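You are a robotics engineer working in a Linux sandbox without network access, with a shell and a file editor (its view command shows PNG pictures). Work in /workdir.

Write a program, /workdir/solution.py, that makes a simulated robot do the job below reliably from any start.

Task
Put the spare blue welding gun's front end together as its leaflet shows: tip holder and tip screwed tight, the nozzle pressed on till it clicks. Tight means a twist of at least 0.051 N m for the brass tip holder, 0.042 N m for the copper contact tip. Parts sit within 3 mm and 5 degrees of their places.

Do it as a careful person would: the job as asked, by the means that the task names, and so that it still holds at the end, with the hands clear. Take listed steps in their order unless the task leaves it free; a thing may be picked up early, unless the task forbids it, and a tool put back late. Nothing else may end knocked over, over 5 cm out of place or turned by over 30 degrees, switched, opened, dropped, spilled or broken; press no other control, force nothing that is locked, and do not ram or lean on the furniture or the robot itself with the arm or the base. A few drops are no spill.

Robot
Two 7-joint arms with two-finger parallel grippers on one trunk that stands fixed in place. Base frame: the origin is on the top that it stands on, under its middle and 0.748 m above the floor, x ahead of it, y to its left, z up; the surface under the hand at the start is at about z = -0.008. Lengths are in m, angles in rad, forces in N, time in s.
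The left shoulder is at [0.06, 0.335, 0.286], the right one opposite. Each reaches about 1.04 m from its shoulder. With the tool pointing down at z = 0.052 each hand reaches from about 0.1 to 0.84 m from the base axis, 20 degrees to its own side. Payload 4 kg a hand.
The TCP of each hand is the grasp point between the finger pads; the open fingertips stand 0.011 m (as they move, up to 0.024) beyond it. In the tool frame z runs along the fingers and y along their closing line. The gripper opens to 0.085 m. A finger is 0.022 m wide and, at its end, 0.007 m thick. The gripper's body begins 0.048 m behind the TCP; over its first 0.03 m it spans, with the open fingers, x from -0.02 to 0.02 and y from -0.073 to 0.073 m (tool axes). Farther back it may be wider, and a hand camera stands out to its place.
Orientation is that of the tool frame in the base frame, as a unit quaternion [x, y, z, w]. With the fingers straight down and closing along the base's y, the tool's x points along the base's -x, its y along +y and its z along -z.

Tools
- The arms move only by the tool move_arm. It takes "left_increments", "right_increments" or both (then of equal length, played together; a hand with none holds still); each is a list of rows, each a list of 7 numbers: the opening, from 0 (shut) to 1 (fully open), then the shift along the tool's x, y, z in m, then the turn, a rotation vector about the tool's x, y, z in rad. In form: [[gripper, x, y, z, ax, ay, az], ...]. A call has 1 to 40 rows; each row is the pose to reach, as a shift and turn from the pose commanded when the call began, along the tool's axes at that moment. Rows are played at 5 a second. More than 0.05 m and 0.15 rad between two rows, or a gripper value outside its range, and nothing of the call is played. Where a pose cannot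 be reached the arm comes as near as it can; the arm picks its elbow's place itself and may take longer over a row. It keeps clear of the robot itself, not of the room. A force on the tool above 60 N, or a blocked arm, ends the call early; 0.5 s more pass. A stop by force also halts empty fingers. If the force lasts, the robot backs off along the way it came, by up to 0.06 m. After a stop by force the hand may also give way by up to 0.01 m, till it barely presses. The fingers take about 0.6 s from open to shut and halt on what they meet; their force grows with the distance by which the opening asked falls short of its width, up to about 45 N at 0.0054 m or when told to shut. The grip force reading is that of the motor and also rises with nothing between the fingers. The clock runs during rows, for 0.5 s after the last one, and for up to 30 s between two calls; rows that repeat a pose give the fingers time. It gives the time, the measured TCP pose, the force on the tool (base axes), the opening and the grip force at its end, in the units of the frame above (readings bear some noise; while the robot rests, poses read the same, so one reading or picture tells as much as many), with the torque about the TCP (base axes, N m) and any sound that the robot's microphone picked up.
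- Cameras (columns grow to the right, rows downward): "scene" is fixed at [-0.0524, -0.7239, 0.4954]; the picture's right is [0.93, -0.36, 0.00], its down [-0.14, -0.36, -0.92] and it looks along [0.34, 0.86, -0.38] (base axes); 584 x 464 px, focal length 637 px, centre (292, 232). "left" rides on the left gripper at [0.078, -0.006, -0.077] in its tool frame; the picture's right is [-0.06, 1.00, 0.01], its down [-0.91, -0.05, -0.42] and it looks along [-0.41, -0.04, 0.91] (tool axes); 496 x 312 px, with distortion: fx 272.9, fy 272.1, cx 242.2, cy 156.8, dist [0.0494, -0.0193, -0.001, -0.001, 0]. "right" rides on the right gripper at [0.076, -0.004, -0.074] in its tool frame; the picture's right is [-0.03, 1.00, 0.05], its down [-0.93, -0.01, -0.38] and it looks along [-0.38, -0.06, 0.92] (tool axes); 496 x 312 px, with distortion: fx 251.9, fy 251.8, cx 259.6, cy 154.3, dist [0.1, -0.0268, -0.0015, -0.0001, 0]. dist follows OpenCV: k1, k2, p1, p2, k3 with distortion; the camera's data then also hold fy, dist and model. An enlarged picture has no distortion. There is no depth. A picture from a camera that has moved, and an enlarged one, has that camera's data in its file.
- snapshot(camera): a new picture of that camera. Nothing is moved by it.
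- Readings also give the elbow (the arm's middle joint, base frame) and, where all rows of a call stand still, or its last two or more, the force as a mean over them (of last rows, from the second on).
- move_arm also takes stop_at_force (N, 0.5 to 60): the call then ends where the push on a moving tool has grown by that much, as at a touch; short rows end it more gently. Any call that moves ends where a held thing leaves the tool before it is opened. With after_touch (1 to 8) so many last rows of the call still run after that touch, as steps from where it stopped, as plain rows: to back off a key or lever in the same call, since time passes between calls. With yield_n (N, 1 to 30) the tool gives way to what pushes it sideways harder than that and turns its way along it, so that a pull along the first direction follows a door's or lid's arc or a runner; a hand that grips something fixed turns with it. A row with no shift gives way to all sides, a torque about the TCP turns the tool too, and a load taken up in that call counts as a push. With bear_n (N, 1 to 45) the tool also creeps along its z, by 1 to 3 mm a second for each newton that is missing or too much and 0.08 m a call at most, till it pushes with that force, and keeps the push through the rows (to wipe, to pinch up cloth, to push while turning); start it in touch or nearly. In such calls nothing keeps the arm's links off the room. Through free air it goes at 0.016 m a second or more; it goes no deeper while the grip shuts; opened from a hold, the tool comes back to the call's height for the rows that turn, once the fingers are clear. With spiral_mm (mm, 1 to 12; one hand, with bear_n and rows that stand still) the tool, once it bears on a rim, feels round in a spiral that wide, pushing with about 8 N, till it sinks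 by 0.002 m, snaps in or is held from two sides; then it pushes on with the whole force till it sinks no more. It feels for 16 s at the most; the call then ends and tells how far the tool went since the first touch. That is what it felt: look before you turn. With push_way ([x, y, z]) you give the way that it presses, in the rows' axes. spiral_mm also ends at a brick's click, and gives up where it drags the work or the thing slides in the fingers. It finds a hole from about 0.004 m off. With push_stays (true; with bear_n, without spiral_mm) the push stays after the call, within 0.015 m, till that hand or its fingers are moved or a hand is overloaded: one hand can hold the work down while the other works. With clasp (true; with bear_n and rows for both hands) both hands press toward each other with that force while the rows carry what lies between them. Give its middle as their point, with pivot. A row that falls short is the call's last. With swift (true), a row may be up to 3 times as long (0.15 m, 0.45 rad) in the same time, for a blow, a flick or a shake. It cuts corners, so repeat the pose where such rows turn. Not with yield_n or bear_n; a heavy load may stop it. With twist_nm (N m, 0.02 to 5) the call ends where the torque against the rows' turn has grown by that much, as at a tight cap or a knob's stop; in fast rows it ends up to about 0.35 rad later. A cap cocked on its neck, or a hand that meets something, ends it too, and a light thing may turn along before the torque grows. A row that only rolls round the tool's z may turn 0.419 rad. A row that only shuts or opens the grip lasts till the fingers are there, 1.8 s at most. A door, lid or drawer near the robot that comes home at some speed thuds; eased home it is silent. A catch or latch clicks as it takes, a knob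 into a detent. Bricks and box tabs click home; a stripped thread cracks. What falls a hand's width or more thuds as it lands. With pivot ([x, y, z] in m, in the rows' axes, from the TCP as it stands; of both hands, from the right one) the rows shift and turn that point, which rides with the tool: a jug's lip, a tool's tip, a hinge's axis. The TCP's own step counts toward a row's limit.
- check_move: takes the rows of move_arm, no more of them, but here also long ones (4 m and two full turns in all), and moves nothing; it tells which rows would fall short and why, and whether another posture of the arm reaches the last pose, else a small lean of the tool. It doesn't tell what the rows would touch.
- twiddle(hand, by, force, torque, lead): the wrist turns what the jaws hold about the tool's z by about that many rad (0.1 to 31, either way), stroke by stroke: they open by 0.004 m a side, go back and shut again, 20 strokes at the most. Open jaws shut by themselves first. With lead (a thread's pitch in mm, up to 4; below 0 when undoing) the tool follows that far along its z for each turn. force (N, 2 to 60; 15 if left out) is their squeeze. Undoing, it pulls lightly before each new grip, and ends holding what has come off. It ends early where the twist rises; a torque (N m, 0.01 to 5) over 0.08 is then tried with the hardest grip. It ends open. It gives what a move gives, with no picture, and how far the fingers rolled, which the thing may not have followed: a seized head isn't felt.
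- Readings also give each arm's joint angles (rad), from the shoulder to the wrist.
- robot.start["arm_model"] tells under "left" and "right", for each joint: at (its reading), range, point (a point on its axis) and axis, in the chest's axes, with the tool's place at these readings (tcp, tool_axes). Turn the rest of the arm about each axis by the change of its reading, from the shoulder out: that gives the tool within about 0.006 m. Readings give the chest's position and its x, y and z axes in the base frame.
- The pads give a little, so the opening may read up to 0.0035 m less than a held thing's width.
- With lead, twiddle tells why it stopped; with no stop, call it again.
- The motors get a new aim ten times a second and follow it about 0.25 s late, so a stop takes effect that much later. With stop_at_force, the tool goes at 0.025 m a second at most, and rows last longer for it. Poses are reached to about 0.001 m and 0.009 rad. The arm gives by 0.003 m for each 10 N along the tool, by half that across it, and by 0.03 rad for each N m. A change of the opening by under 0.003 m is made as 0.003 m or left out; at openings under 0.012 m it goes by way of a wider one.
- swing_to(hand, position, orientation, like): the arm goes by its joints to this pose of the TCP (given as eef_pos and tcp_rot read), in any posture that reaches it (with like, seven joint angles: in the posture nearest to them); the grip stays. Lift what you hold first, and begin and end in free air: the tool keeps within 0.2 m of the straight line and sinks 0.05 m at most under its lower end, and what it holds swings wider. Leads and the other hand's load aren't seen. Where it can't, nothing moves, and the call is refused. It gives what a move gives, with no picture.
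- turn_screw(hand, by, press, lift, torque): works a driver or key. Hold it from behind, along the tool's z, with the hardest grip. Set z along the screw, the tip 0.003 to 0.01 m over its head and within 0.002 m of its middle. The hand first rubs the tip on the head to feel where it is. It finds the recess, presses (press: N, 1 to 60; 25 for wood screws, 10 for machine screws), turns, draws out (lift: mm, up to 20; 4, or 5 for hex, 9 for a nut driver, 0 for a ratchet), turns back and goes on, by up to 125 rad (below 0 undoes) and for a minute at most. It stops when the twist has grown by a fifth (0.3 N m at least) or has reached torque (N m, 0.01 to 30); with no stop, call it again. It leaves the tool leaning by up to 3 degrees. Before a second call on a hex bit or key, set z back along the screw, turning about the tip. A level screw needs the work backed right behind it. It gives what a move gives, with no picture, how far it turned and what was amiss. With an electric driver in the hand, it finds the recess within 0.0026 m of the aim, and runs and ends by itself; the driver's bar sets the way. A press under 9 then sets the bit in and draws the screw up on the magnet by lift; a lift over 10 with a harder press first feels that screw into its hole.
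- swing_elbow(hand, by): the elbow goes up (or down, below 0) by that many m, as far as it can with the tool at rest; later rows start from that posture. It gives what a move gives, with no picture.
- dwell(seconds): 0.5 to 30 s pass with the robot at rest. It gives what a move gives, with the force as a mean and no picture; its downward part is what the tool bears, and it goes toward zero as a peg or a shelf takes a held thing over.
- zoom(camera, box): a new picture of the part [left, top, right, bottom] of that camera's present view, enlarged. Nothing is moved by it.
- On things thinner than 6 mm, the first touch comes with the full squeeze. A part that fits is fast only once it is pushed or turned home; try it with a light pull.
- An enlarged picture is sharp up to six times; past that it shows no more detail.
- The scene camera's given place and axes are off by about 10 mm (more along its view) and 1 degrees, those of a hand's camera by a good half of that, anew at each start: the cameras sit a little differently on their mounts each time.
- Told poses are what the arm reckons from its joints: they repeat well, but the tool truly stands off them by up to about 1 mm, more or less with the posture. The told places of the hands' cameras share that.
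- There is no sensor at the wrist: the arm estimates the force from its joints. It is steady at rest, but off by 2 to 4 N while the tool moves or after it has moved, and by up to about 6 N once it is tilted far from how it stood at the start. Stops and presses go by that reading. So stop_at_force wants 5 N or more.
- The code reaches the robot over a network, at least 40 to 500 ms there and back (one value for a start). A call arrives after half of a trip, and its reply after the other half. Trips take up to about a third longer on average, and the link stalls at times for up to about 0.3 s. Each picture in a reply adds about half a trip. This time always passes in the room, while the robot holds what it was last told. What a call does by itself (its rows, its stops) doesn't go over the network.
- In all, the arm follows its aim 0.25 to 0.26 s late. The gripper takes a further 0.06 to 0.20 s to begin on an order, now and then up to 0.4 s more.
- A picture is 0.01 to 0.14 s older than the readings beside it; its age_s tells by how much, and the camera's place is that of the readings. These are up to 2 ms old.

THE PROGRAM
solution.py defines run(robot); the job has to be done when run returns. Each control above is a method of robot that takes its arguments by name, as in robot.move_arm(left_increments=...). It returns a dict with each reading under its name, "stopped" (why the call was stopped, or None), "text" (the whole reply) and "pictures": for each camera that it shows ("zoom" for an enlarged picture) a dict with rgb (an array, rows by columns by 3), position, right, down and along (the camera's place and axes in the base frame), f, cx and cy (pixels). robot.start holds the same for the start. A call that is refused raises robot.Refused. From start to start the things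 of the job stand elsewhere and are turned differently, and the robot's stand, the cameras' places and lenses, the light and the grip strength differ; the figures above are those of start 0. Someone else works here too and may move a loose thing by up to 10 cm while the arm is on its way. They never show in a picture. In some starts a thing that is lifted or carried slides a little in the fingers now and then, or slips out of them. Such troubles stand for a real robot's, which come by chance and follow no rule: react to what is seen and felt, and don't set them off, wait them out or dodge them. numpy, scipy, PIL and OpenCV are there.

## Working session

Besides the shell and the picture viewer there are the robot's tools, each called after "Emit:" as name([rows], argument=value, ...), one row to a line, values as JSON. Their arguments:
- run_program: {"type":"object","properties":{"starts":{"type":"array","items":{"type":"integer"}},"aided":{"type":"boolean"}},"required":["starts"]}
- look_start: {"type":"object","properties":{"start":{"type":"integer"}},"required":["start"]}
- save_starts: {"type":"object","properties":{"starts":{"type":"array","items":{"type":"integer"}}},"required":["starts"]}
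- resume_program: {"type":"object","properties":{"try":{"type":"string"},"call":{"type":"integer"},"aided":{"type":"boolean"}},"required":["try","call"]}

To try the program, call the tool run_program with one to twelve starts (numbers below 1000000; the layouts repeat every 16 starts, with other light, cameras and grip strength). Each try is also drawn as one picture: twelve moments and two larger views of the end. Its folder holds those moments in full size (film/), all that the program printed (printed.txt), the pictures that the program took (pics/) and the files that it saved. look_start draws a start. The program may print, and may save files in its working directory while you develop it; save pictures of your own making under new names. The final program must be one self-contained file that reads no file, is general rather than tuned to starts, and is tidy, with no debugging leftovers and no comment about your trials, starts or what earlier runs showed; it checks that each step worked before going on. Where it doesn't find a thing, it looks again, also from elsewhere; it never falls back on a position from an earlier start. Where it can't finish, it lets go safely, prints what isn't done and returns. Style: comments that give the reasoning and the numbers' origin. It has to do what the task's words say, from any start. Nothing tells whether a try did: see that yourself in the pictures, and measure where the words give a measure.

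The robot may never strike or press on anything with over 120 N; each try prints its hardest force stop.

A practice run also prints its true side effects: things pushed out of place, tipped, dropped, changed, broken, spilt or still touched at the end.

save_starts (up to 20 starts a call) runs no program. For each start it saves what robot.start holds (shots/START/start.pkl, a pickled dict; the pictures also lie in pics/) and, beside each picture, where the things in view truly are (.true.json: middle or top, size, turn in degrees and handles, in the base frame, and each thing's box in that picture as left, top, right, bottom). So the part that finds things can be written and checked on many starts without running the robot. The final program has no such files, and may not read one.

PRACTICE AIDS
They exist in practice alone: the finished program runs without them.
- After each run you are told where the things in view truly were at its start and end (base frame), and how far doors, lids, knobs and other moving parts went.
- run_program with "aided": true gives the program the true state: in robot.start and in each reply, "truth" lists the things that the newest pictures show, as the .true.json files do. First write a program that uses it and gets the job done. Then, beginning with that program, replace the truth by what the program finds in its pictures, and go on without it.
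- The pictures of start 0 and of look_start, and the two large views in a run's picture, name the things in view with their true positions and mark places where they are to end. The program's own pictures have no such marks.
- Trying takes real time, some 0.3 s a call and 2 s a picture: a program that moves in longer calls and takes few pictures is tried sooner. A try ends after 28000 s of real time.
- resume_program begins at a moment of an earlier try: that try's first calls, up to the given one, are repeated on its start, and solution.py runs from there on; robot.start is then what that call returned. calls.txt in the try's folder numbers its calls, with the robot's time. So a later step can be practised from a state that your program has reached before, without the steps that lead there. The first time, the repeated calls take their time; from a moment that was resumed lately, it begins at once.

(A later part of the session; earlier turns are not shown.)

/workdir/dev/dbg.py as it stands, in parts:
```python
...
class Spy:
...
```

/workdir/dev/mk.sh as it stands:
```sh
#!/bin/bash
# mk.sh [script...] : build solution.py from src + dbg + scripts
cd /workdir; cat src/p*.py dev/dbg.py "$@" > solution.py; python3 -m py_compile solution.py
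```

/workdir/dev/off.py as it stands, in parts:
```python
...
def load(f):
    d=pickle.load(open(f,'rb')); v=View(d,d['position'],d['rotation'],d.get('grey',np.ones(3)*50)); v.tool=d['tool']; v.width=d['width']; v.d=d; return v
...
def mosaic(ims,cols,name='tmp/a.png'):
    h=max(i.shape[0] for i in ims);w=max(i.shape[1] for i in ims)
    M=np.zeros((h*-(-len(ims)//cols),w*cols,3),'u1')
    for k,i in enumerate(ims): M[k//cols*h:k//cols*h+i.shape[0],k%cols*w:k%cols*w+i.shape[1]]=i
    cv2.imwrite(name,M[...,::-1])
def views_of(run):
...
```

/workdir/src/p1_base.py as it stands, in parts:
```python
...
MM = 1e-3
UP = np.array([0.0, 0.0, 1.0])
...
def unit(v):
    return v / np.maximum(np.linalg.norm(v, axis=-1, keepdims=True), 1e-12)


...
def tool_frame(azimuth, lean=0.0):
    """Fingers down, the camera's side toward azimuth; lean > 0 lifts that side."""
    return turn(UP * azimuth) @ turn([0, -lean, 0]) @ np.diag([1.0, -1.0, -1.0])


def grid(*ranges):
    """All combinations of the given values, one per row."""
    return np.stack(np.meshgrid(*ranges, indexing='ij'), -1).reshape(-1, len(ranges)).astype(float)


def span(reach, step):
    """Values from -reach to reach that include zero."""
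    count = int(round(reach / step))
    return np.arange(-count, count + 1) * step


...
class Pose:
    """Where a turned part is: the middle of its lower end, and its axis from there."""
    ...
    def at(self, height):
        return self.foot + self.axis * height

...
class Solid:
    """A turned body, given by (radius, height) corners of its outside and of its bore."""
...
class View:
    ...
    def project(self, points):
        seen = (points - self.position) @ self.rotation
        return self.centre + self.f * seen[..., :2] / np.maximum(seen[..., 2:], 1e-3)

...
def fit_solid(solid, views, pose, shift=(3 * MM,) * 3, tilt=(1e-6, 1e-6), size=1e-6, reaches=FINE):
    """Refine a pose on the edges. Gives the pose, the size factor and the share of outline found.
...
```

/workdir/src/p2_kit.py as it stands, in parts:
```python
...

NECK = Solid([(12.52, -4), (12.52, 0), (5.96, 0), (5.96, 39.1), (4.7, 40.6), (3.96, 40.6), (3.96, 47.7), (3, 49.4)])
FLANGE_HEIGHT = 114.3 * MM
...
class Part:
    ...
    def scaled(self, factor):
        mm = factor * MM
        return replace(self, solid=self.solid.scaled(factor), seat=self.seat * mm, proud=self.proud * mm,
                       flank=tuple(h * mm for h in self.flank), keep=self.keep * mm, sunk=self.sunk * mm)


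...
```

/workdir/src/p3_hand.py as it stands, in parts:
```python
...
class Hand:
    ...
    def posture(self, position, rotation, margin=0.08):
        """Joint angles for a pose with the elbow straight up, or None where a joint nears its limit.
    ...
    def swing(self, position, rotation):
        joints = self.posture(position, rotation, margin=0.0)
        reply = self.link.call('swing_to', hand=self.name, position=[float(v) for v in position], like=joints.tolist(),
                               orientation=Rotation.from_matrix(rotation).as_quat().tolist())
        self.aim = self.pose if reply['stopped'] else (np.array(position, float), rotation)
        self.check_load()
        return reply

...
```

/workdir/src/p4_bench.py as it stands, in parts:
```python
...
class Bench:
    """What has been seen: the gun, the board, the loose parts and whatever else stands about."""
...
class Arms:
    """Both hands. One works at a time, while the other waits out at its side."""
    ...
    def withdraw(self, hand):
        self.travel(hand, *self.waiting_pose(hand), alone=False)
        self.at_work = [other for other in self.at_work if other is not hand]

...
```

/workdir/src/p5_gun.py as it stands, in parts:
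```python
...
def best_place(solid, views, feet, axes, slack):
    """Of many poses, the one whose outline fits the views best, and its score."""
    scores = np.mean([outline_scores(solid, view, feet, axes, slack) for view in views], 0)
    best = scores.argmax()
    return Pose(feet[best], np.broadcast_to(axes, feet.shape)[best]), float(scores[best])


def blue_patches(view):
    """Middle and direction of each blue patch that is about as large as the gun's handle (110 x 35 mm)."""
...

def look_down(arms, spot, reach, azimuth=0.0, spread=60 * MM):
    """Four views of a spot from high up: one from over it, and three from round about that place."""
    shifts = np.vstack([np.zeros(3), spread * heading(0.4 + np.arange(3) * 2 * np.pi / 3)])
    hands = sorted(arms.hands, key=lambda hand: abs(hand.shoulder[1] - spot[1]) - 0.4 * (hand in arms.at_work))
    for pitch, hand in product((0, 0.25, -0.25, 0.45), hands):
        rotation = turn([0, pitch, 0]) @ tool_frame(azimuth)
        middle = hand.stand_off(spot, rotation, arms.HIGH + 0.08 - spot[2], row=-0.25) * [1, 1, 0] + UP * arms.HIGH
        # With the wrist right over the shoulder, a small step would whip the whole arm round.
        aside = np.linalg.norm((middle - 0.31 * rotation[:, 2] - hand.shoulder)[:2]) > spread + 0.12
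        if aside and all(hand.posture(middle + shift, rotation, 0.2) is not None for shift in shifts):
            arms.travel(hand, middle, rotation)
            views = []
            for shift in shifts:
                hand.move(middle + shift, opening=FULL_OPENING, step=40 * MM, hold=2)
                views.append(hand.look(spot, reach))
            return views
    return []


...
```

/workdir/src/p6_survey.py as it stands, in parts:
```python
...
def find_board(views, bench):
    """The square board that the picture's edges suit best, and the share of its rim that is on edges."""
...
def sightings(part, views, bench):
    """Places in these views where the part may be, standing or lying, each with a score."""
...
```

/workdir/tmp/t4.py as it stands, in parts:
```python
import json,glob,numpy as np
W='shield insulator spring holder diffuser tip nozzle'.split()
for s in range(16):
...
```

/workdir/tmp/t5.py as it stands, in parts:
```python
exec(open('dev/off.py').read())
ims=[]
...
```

View /workdir/runs/020_start53/film.png

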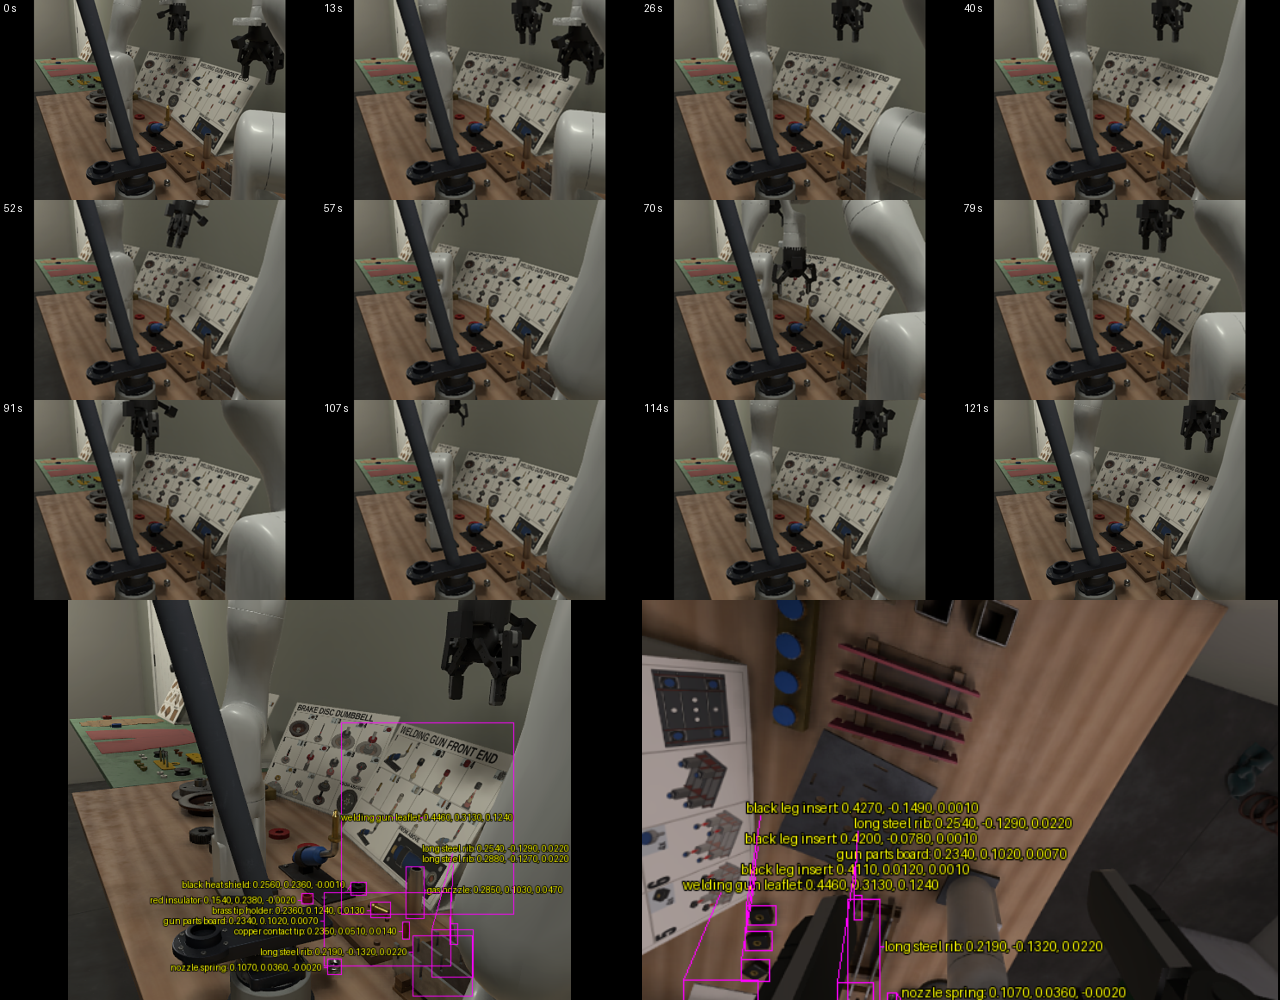

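```bash
cd /workdir && cat > dev/x7.py <<'E'
def run(robot):
    robot=Spy(robot); arms=Arms(robot); L,R=arms.hands
    arms.withdraw(L)
    first=True
    for name,goal,start in (('sh',np.array([.06,.335]),np.array([.26,.135])),('sh',np.array([.06,.335]),np.array([.30,.30])),('post',np.array([0,0.]),np.array([.28,0.])),('post',np.array([0,0.]),np.array([.2,.16]))):
        for az,lean in ((1.2,0),(0,0),(2.4,0),(1.2,.5),(-1.2,0),(2.4,.5)):
            Rm=tool_frame(az,lean); p0=np.array([.3,.05,.3])
            if R.posture(p0,Rm) is None: continue
            R.swing(p0,Rm); out=[]
            for z in (0.02,0.2):
                a=np.array([*start,z]); d=unit(np.array([*(goal-start),0])); n=np.linalg.norm(goal-start)
                ds=np.arange(0.22,0.04,-0.005)
                rows=[[0.4,*((a+d*(n-t)-p0)@Rm).tolist(),0,0,0] for t in ds]
                r=robot.check_move(right_increments=rows)
                if first: print({k:v for k,v in r.items() if k not in('truth','pictures')}); first=False
                m=re.search(r'rows? (\d+)',r['text']); w=re.search(r'row \d+: ([^;]*)',r['text'])
                out.append((round(ds[int(m.group(1))-1],3),w and w.group(1)[-22:]) if m else None)
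            print(name,start,az,lean,out)
E
dev/mk.sh dev/x7.py
```

```text
(no output)
```

Emit:
run_program(starts=[50], aided=true)

```text
start 50: the program ran to its end; ended at 188 s after 73 calls; force stops 0; side effects: none; picture: runs/021_start50/film.png
truly, at the start (base frame, m): black heat shield middle [0.417, -0.163, 0.007], turned 166.0 degrees; red insulator middle [0.337, 0.017, 0.006], turned -5.0 degrees; nozzle spring middle [0.34, -0.189, 0.007], turned 25.0 degrees; white gas diffuser middle [0.209, -0.182, 0.01], turned 33.0 degrees; brass tip holder middle [0.316, -0.123, 0.028], turned -4.0 degrees; copper contact tip middle [0.319, -0.154, 0.022], turned -85.0 degrees; gas nozzle middle [0.364, -0.101, 0.054], turned -5.0 degrees; welding gun leaflet middle [0.558, 0.124, 0.122], turned -84.0 degrees; long steel rib middle [0.346, -0.342, 0.03], turned -90.0 degrees; long steel rib middle [0.38, -0.342, 0.03], turned -90.0 degrees; long steel rib middle [0.312, -0.341, 0.03], turned -90.0 degrees; long steel rib middle [0.279, -0.341, 0.03], turned -90.0 degrees; long rib comb middle [0.329, -0.341, 0.012], turned -90.0 degrees; black leg insert middle [0.467, -0.291, 0.01], turned -72.0 degrees; black leg insert middle [0.446, -0.365, 0.01], turned -85.0 degrees; black leg insert middle [0.463, -0.214, 0.01], turned -97.0 degrees
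truly, at the end (base frame, m): black heat shield middle [0.417, -0.163, 0.007], turned 166.0 degrees; red insulator middle [0.337, 0.017, 0.006], turned -5.0 degrees; nozzle spring middle [0.34, -0.189, 0.007], turned 25.0 degrees; white gas diffuser middle [0.209, -0.182, 0.01], turned 33.0 degrees; brass tip holder middle [0.316, -0.123, 0.028], turned -4.0 degrees; copper contact tip middle [0.319, -0.154, 0.022], turned -85.0 degrees; gas nozzle middle [0.364, -0.101, 0.054], turned -5.0 degrees; gun parts board middle [0.315, -0.105, 0.015], turned -85.0 degrees; welding gun leaflet middle [0.558, 0.124, 0.122], turned -84.0 degrees; thick brass washer middle [0.18, 0.238, 0.004], turned -66.0 degrees; hand guard middle [0.332, 0.318, 0.006], turned -45.0 degrees; timing sprocket middle [0.181, 0.319, 0.011], turned -76.0 degrees; dumbbell grip middle [0.312, 0.477, 0.054], turned -138.0 degrees; black leg insert middle [0.463, -0.214, 0.01], turned -97.0 degrees; hand guard middle [0.267, 0.368, 0.006], turned -85.0 degrees
d meet the other arm')]
sh [0.26  0.135] 0 0 [(np.float64(0.105), 'uld meet the other arm'), (np.float64(0.115), 'uld meet the other arm')]
sh [0.26  0.135] 2.4 0 [(np.float64(0.155), " meet the robot's body"), (np.float64(0.165), 'uld meet the other arm')]
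sh [0.26  0.135] 1.2 0.5 [(np.float64(0.105), " meet the robot's body"), (np.float64(0.11), " meet the robot's body")]
sh [0.26  0.135] -1.2 0 [(np.float64(0.115), 'uld meet the other arm'), (np.float64(0.125), 'uld meet the other arm')]
sh [0.26  0.135] 2.4 0.5 [(np.float64(0.095), " meet the robot's body"), (np.float64(0.1), 'uld meet the other arm')]
sh [0.3 0.3] 1.2 0 [(np.float64(0.13), " meet the robot's body"), (np.float64(0.135), 'uld meet the other arm')]
sh [0.3 0.3] 0 0 [(np.float64(0.11), 'uld meet the other arm'), (np.float64(0.12), 'uld meet the other arm')]
sh [0.3 0.3] 2.4 0 [(np.float64(0.14), " meet the robot's body"), (np.float64(0.115), 'uld meet the other arm')]
sh [0.3 0.3] 1.2 0.5 [(np.float64(0.135), " meet the robot's body"), (np.float64(0.14), 'uld meet the other arm')]
sh [0.3 0.3] -1.2 0 [(np.float64(0.12), " meet the robot's body"), (np.float64(0.13), 'uld meet the other arm')]
sh [0.3 0.3] 2.4 0.5 [(np.float64(0.095), " meet the robot's body"), (np.float64(0.095), 'uld meet the other arm')]
post [0.28 0.  ] 1.2 0 [(np.float64(0.105), " meet the robot's body"), (np.float64(0.05), " meet the robot's body")]
post [0.28 0.  ] 0 0 [(np.float64(0.07), " meet the robot's body"), None]
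post [0.28 0.  ] 2.4 0 [(np.float64(0.085), " meet the robot's body"), None]
post [0.28 0.  ] 1.2 0.5 [(np.float64(0.22), '(1 is at the shoulder)'), (np.float64(0.065), " meet the robot's body")]
post [0.28 0.  ] -1.2 0 [(np.float64(0.105), " meet the robot's body"), (np.float64(0.045), " meet the robot's body")]
post [0.28 0.  ] 2.4 0.5 [(np.float64(0.08), " meet the robot's body"), None]
post [0.2  0.16] 1.2 0 [(np.float64(0.07), " meet the robot's body"), None]
post [0.2  0.16] 0 0 [(np.float64(0.08), " meet the robot's body"), None]
post [0.2  0.16] 2.4 0 [(np.float64(0.11), " meet the robot's body"), (np.float64(0.045), " meet the robot's body")]
post [0.2  0.16] 1.2 0.5 [(np.float64(0.1), " meet the robot's body"), (np.float64(0.06), " meet the robot's body")]
post [0.2  0.16] -1.2 0 [(np.float64(0.105), " meet the robot's body"), (np.float64(0.06), " meet the robot's body")]
post [0.2  0.16] 2.4 0.5 [(np.float64(0.105), " meet the robot's body"), (np.float64(0.045), " meet the robot's body")]
```

```bash
cd /workdir && python3 - <<'E'
s=open('src/p2_kit.py').read()
s=s.replace("NECK = Solid([(12.52, -4), (12.52, 0), (5.96, 0), (5.96, 39.1), (4.7, 40.6), (3.96, 40.6), (3.96, 47.7), (3, 49.4)])","NECK = Solid([(12.43, -4), (12.43, 0), (5.92, 0), (5.92, 38.8), (4.7, 40.3), (3.93, 40.3), (3.93, 47.4), (3, 49)])")
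s=s.replace("114.3","115.4")
open('src/p2_kit.py','w').write(s)
E
cat > tmp/sv.py <<'E'
exec(open('dev/off.py').read())
W='shield insulator spring holder diffuser tip nozzle'.split()
def bench_of(run):
    A=views_of(run)
    if run.startswith('019'):
        V=[v for v in A if v.d['who']=='run']; f0=V[0].d['target']-UP*.02
        c=[(*best_place(NECK.scaled(k),V,f0+grid(span(3,1),span(3,1),span(12,1))*MM,UP,.5*MM),k) for k in np.arange(.9,1.11,.025)]
        p,sc,k0=max(c,key=lambda e:e[1]); p,k,sup=fit_solid(NECK.scaled(k0),V,p,size=.03)
        hv=A[A.index(V[0])-4]; h=min(blue_patches(hv),key=lambda q:np.linalg.norm(q[0]-p.foot))[0]
        return Bench(p,k*k0,h),[A[-24:][i:i+4] for i in range(0,24,4)],A[-1].d['truth']
    foot,k,back=pickle.load(open(f'runs/{run}/bench.pkl','rb'))
    if run.startswith('020'): k/=.993
    L=[v for v in A if v.d['who']=='look_down'][4:16]
    return Bench(Pose(foot,UP),k,foot+back),[L[i:i+4] for i in range(0,len(L),4)],L[-1].d['truth']
E
cat > tmp/det.py <<'E'
exec(open('tmp/sv.py').read())
for run in sys.argv[1:]:
    B,tiles,T=bench_of(run); out=[]
    b,sup=find_board(tiles[0],B); print(run,'board',((b.top-T['board']['centre'])[:2]*1e3).round(1),round((np.degrees(b.azimuth)-T['board']['yaw']+45)%90-45,1),round(sup,2),'level',round(B.level*1e3-T['board']['foot_top_z'][0]*1e3,1))
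    for w,part in zip(W,B.loose):
        for f in sum([sightings(part,V,B) for V in tiles],[]):
            out.append((w,f[0],f[1].axis[2],f[2],f[1].at(part.solid.height/2)-T[w]['centre'],T[w]['tilt'],f[1].foot))
    pickle.dump(out,open(f'runs/{run}/cands.pkl','wb'))
E
export OMP_NUM_THREADS=1; (timeout 550 python3 tmp/det.py 020_start{48,49,50,51} 019_start{32,33,34} > tmp/o1 2>&1 &  timeout 550 python3 tmp/det.py 020_start{52,53,54,55} 019_start{35,36,39} > tmp/o2 2>&1; wait); cat tmp/o1 tmp/o2
cat > tmp/det2.py <<'E'
import pickle,glob,numpy as np
np.set_printoptions(suppress=True,linewidth=170,precision=2)
D={f.split('/')[1]:pickle.load(open(f,'rb')) for f in sorted(glob.glob('runs/*/cands.pkl'))}
for w in 'shield insulator spring holder diffuser tip nozzle'.split():
    rows=[]
    for r,C in D.items():
        t=[c for c in C if c[0]==w and np.linalg.norm(c[4][:2])<.008]
        if not t: print('  missing',w,r); continue
        c=max(t,key=lambda c:c[1]); rows.append([c[1],*c[3],*(c[4]*1e3)])
        if (c[2]>.5)!=(c[5]<20) or abs(c[4][2])>.004: print('  wrong pose',w,r,c[1:6])
    rows=np.array(rows); print(w,'\n min',rows.min(0),'\n med',np.median(rows,0),'\n max',rows.max(0))
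E
python3 tmp/det2.py
```

```text
020_start48 board [-2.6  0.1] -0.2 0.93 level 0.3
020_start49 board [-0.  -0.8] 0.0 0.97 level -0.9
020_start50 board [0.1 1.1] -0.4 0.78 level 0.8
020_start51 board [0.8 2.4] -0.3 0.92 level 0.2
019_start32 board [-162.9  219.4] 0.0 0.24 level -2.2
019_start33 board [-148.8  435.2] -1.0 0.21 level -3.0
019_start34 board [-183.   312.8] -3.4 0.22 level -1.3
020_start52 board [-1.5  0.4] 0.3 0.98 level 0.4
020_start53 board [0.2 0.1] -0.1 0.88 level 0.9
020_start54 board [1.6 0.4] 0.2 0.97 level 0.3
020_start55 board [-0.8 -0.7] 0.2 0.97 level -1.1
019_start35 board [-157.2  398.6] -2.4 0.18 level -0.6
019_start36 board [-106.7  184.6] -28.5 0.21 level -3.2
019_start39 board [-70.6 383.3] 1.0 0.17 level -1.1
shield 
 min [ 0.62 -1.   -0.04 -0.1  -2.02 -1.91 -2.28] 
 med [ 0.7  -0.44 -0.02 -0.09 -0.45 -0.5  -0.05] 
 max [ 0.79 -0.14 -0.01 -0.03  2.2   2.38  2.36]
  wrong pose insulator 020_start49 (0.7385767102241516, np.float64(1.0), array([-0.63,  0.89,  0.16]), array([ 0., -0.,  0.]), 0)
insulator 
 min [ 0.65 -0.68  0.73 -0.1  -1.98 -1.81 -1.34] 
 med [ 0.7  -0.5   0.83  0.15 -0.59 -0.27  0.26] 
 max [ 0.76 -0.27  0.99  0.32  0.35  2.37  4.31]
  wrong pose spring 020_start50 (0.39576631784439087, np.float64(1.0), array([-0.21,  0.02, -0.  ]), array([0.  , 0.  , 0.01]), 0)
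spring 
 min [ 0.29 -0.56  0.01 -0.05 -3.29 -2.23 -2.53] 
 med [ 0.4  -0.21  0.04  0.03 -0.07  0.27 -0.19] 
 max [ 0.56 -0.08  0.11  0.13  2.64  4.03  5.45]
  wrong pose holder 019_start36 (0.19447724521160126, np.float64(1.0), array([0.2 , 0.13, 0.36]), array([0., 0., 0.]), 97)
  missing holder 020_start48
  missing holder 020_start53
holder 
 min [ 0.19 -0.49  0.03  0.36 -2.02 -2.29 -2.23] 
 med [ 0.44  0.21  0.13  0.52 -0.11 -0.27 -0.27] 
 max [0.46 0.39 0.24 0.85 2.46 2.11 3.7 ]
  wrong pose diffuser 019_start35 (0.5197364091873169, np.float64(0.0), array([ 0.54,  0.  , -0.01]), array([-0.  , -0.  ,  0.01]), 90)
  wrong pose diffuser 019_start39 (0.5917387008666992, np.float64(1.0), array([ 0.39, -0.01, -0.02]), array([-0.  , -0.01,  0.  ]), 24)
  wrong pose diffuser 020_start48 (0.5393114686012268, np.float64(1.0), array([ 0.31, -0.01, -0.03]), array([-0., -0.,  0.]), 0)
diffuser 
 min [ 0.46  0.22 -0.01 -0.03 -1.71 -5.76 -2.21] 
 med [ 0.54  0.4   0.   -0.01 -0.35 -0.58  0.97] 
 max [0.59 0.76 0.02 0.05 2.11 1.89 5.7 ]
tip 
 min [ 0.43 -1.16  0.41  0.46 -1.63 -2.15 -2.78] 
 med [ 0.51 -0.77  0.69  0.74 -0.68  0.63  0.11] 
 max [ 0.59 -0.33  0.91  1.15  2.31  2.02  1.08]
nozzle 
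 min [ 0.45 -0.44  0.16  0.16 -2.73 -2.21 -1.93] 
 med [ 0.53 -0.4   0.2   0.29 -0.62 -0.94 -0.25] 
 max [ 0.58 -0.27  0.24  0.37  2.05  1.99  0.93]
```

```bash
cd /workdir && cat > tmp/t6.py <<'E'
exec(open('tmp/sv.py').read())
ims=[]
for run,w in (('020_start55','diffuser'),('020_start51','diffuser'),('020_start49','diffuser'),('020_start48','holder'),('020_start53','holder'),('020_start52','holder'),('020_start48','spring'),('020_start52','spring'),('020_start54','spring'),('020_start55','insulator')):
    B,tiles,T=bench_of(run); c=np.array(T[w]['centre']); print(run,w,T[w]['tilt'],T[w]['yaw'],c)
    V=min(tiles,key=lambda V:np.abs(V[0].project(c)/V[0].size-.5).max())
    for v in V[:2]:
        im=cv2.getRectSubPix(v.rgb,(72,72),tuple(map(float,v.project(c)))); ims.append(cv2.resize((255*(im/255.)**.7).astype('u1'),None,fx=4,fy=4,interpolation=cv2.INTER_CUBIC))
mosaic(ims,5)
E
python3 tmp/t6.py; ls runs/011_start2 | head -30 | tr '\n' ' '
```

```text
020_start55 diffuser 90 -8.0 [0.258 0.01  0.004]
020_start51 diffuser 90 -112.0 [ 0.332 -0.194  0.002]
020_start49 diffuser 90 157.0 [0.232 0.114 0.002]
020_start48 holder 97 37.0 [ 0.303 -0.12   0.014]
020_start53 holder 97 33.0 [0.236 0.124 0.013]
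020_start52 holder 97 88.0 [ 0.294 -0.027  0.019]
020_start48 spring 0 146.0 [ 0.193 -0.014 -0.001]
020_start52 spring 0 -98.0 [0.346 0.014 0.018]
020_start54 spring 0 169.0 [ 0.395  0.208 -0.001]
020_start55 insulator 0 158.0 [0.219 0.016 0.001]
calls.txt film film.png log.txt pics printed.txt solution.py v001.pkl v002.pkl v003.pkl v004.pkl v005.pkl v006.pkl v007.pkl v008.pkl v009.pkl v010.pkl v011.pkl v012.pkl v013.pkl v014.pkl v015.pkl v016.pkl v017.pkl v018.pkl v019.pkl v020.pkl 
```

View /workdir/tmp/a.png

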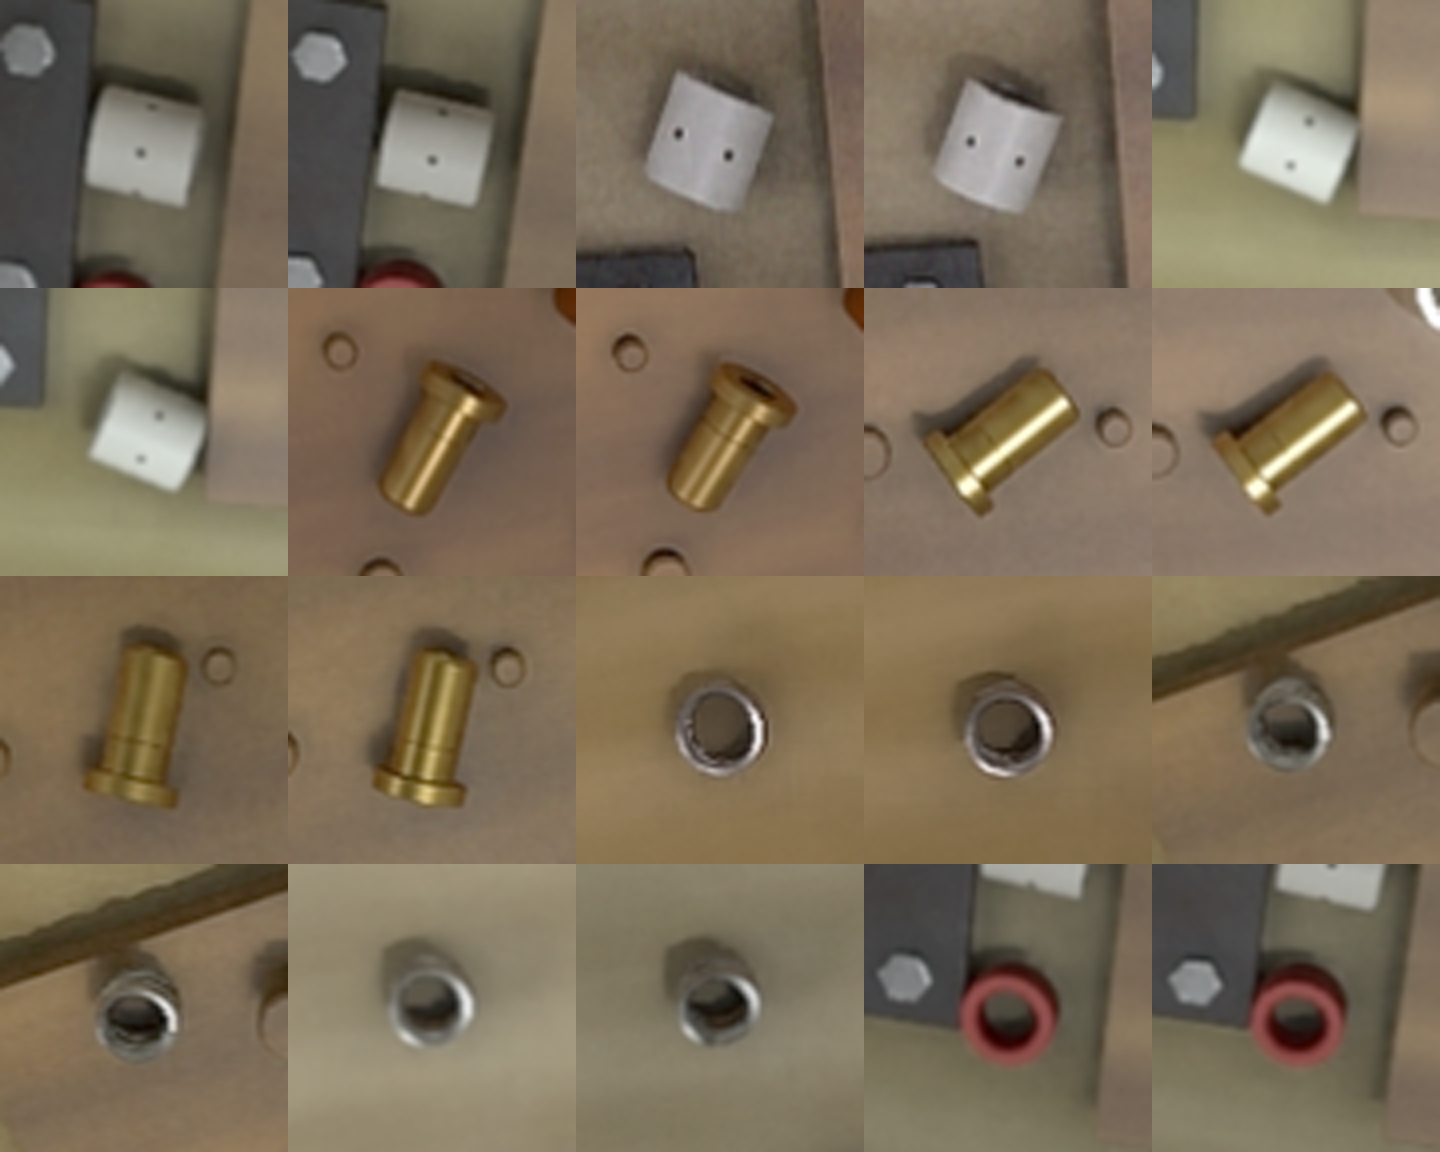

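```bash
cd /workdir && python3 - <<'E'
import pickle,cv2,numpy as np
ims=[]
for n in range(7,21):
    v=pickle.load(open(f'runs/011_start2/v{n:03d}.pkl','rb')); ims.append((255*(v['rgb']/255.)**.7).astype('u1')[:,100:400])
M=np.zeros((312*3,300*5,3),'u1')
for k,i in enumerate(ims): M[k//5*312:k//5*312+312,k%5*300:k%5*300+300]=i
cv2.imwrite('tmp/a.png',M[...,::-1])
E
```

```text
(no output)
```

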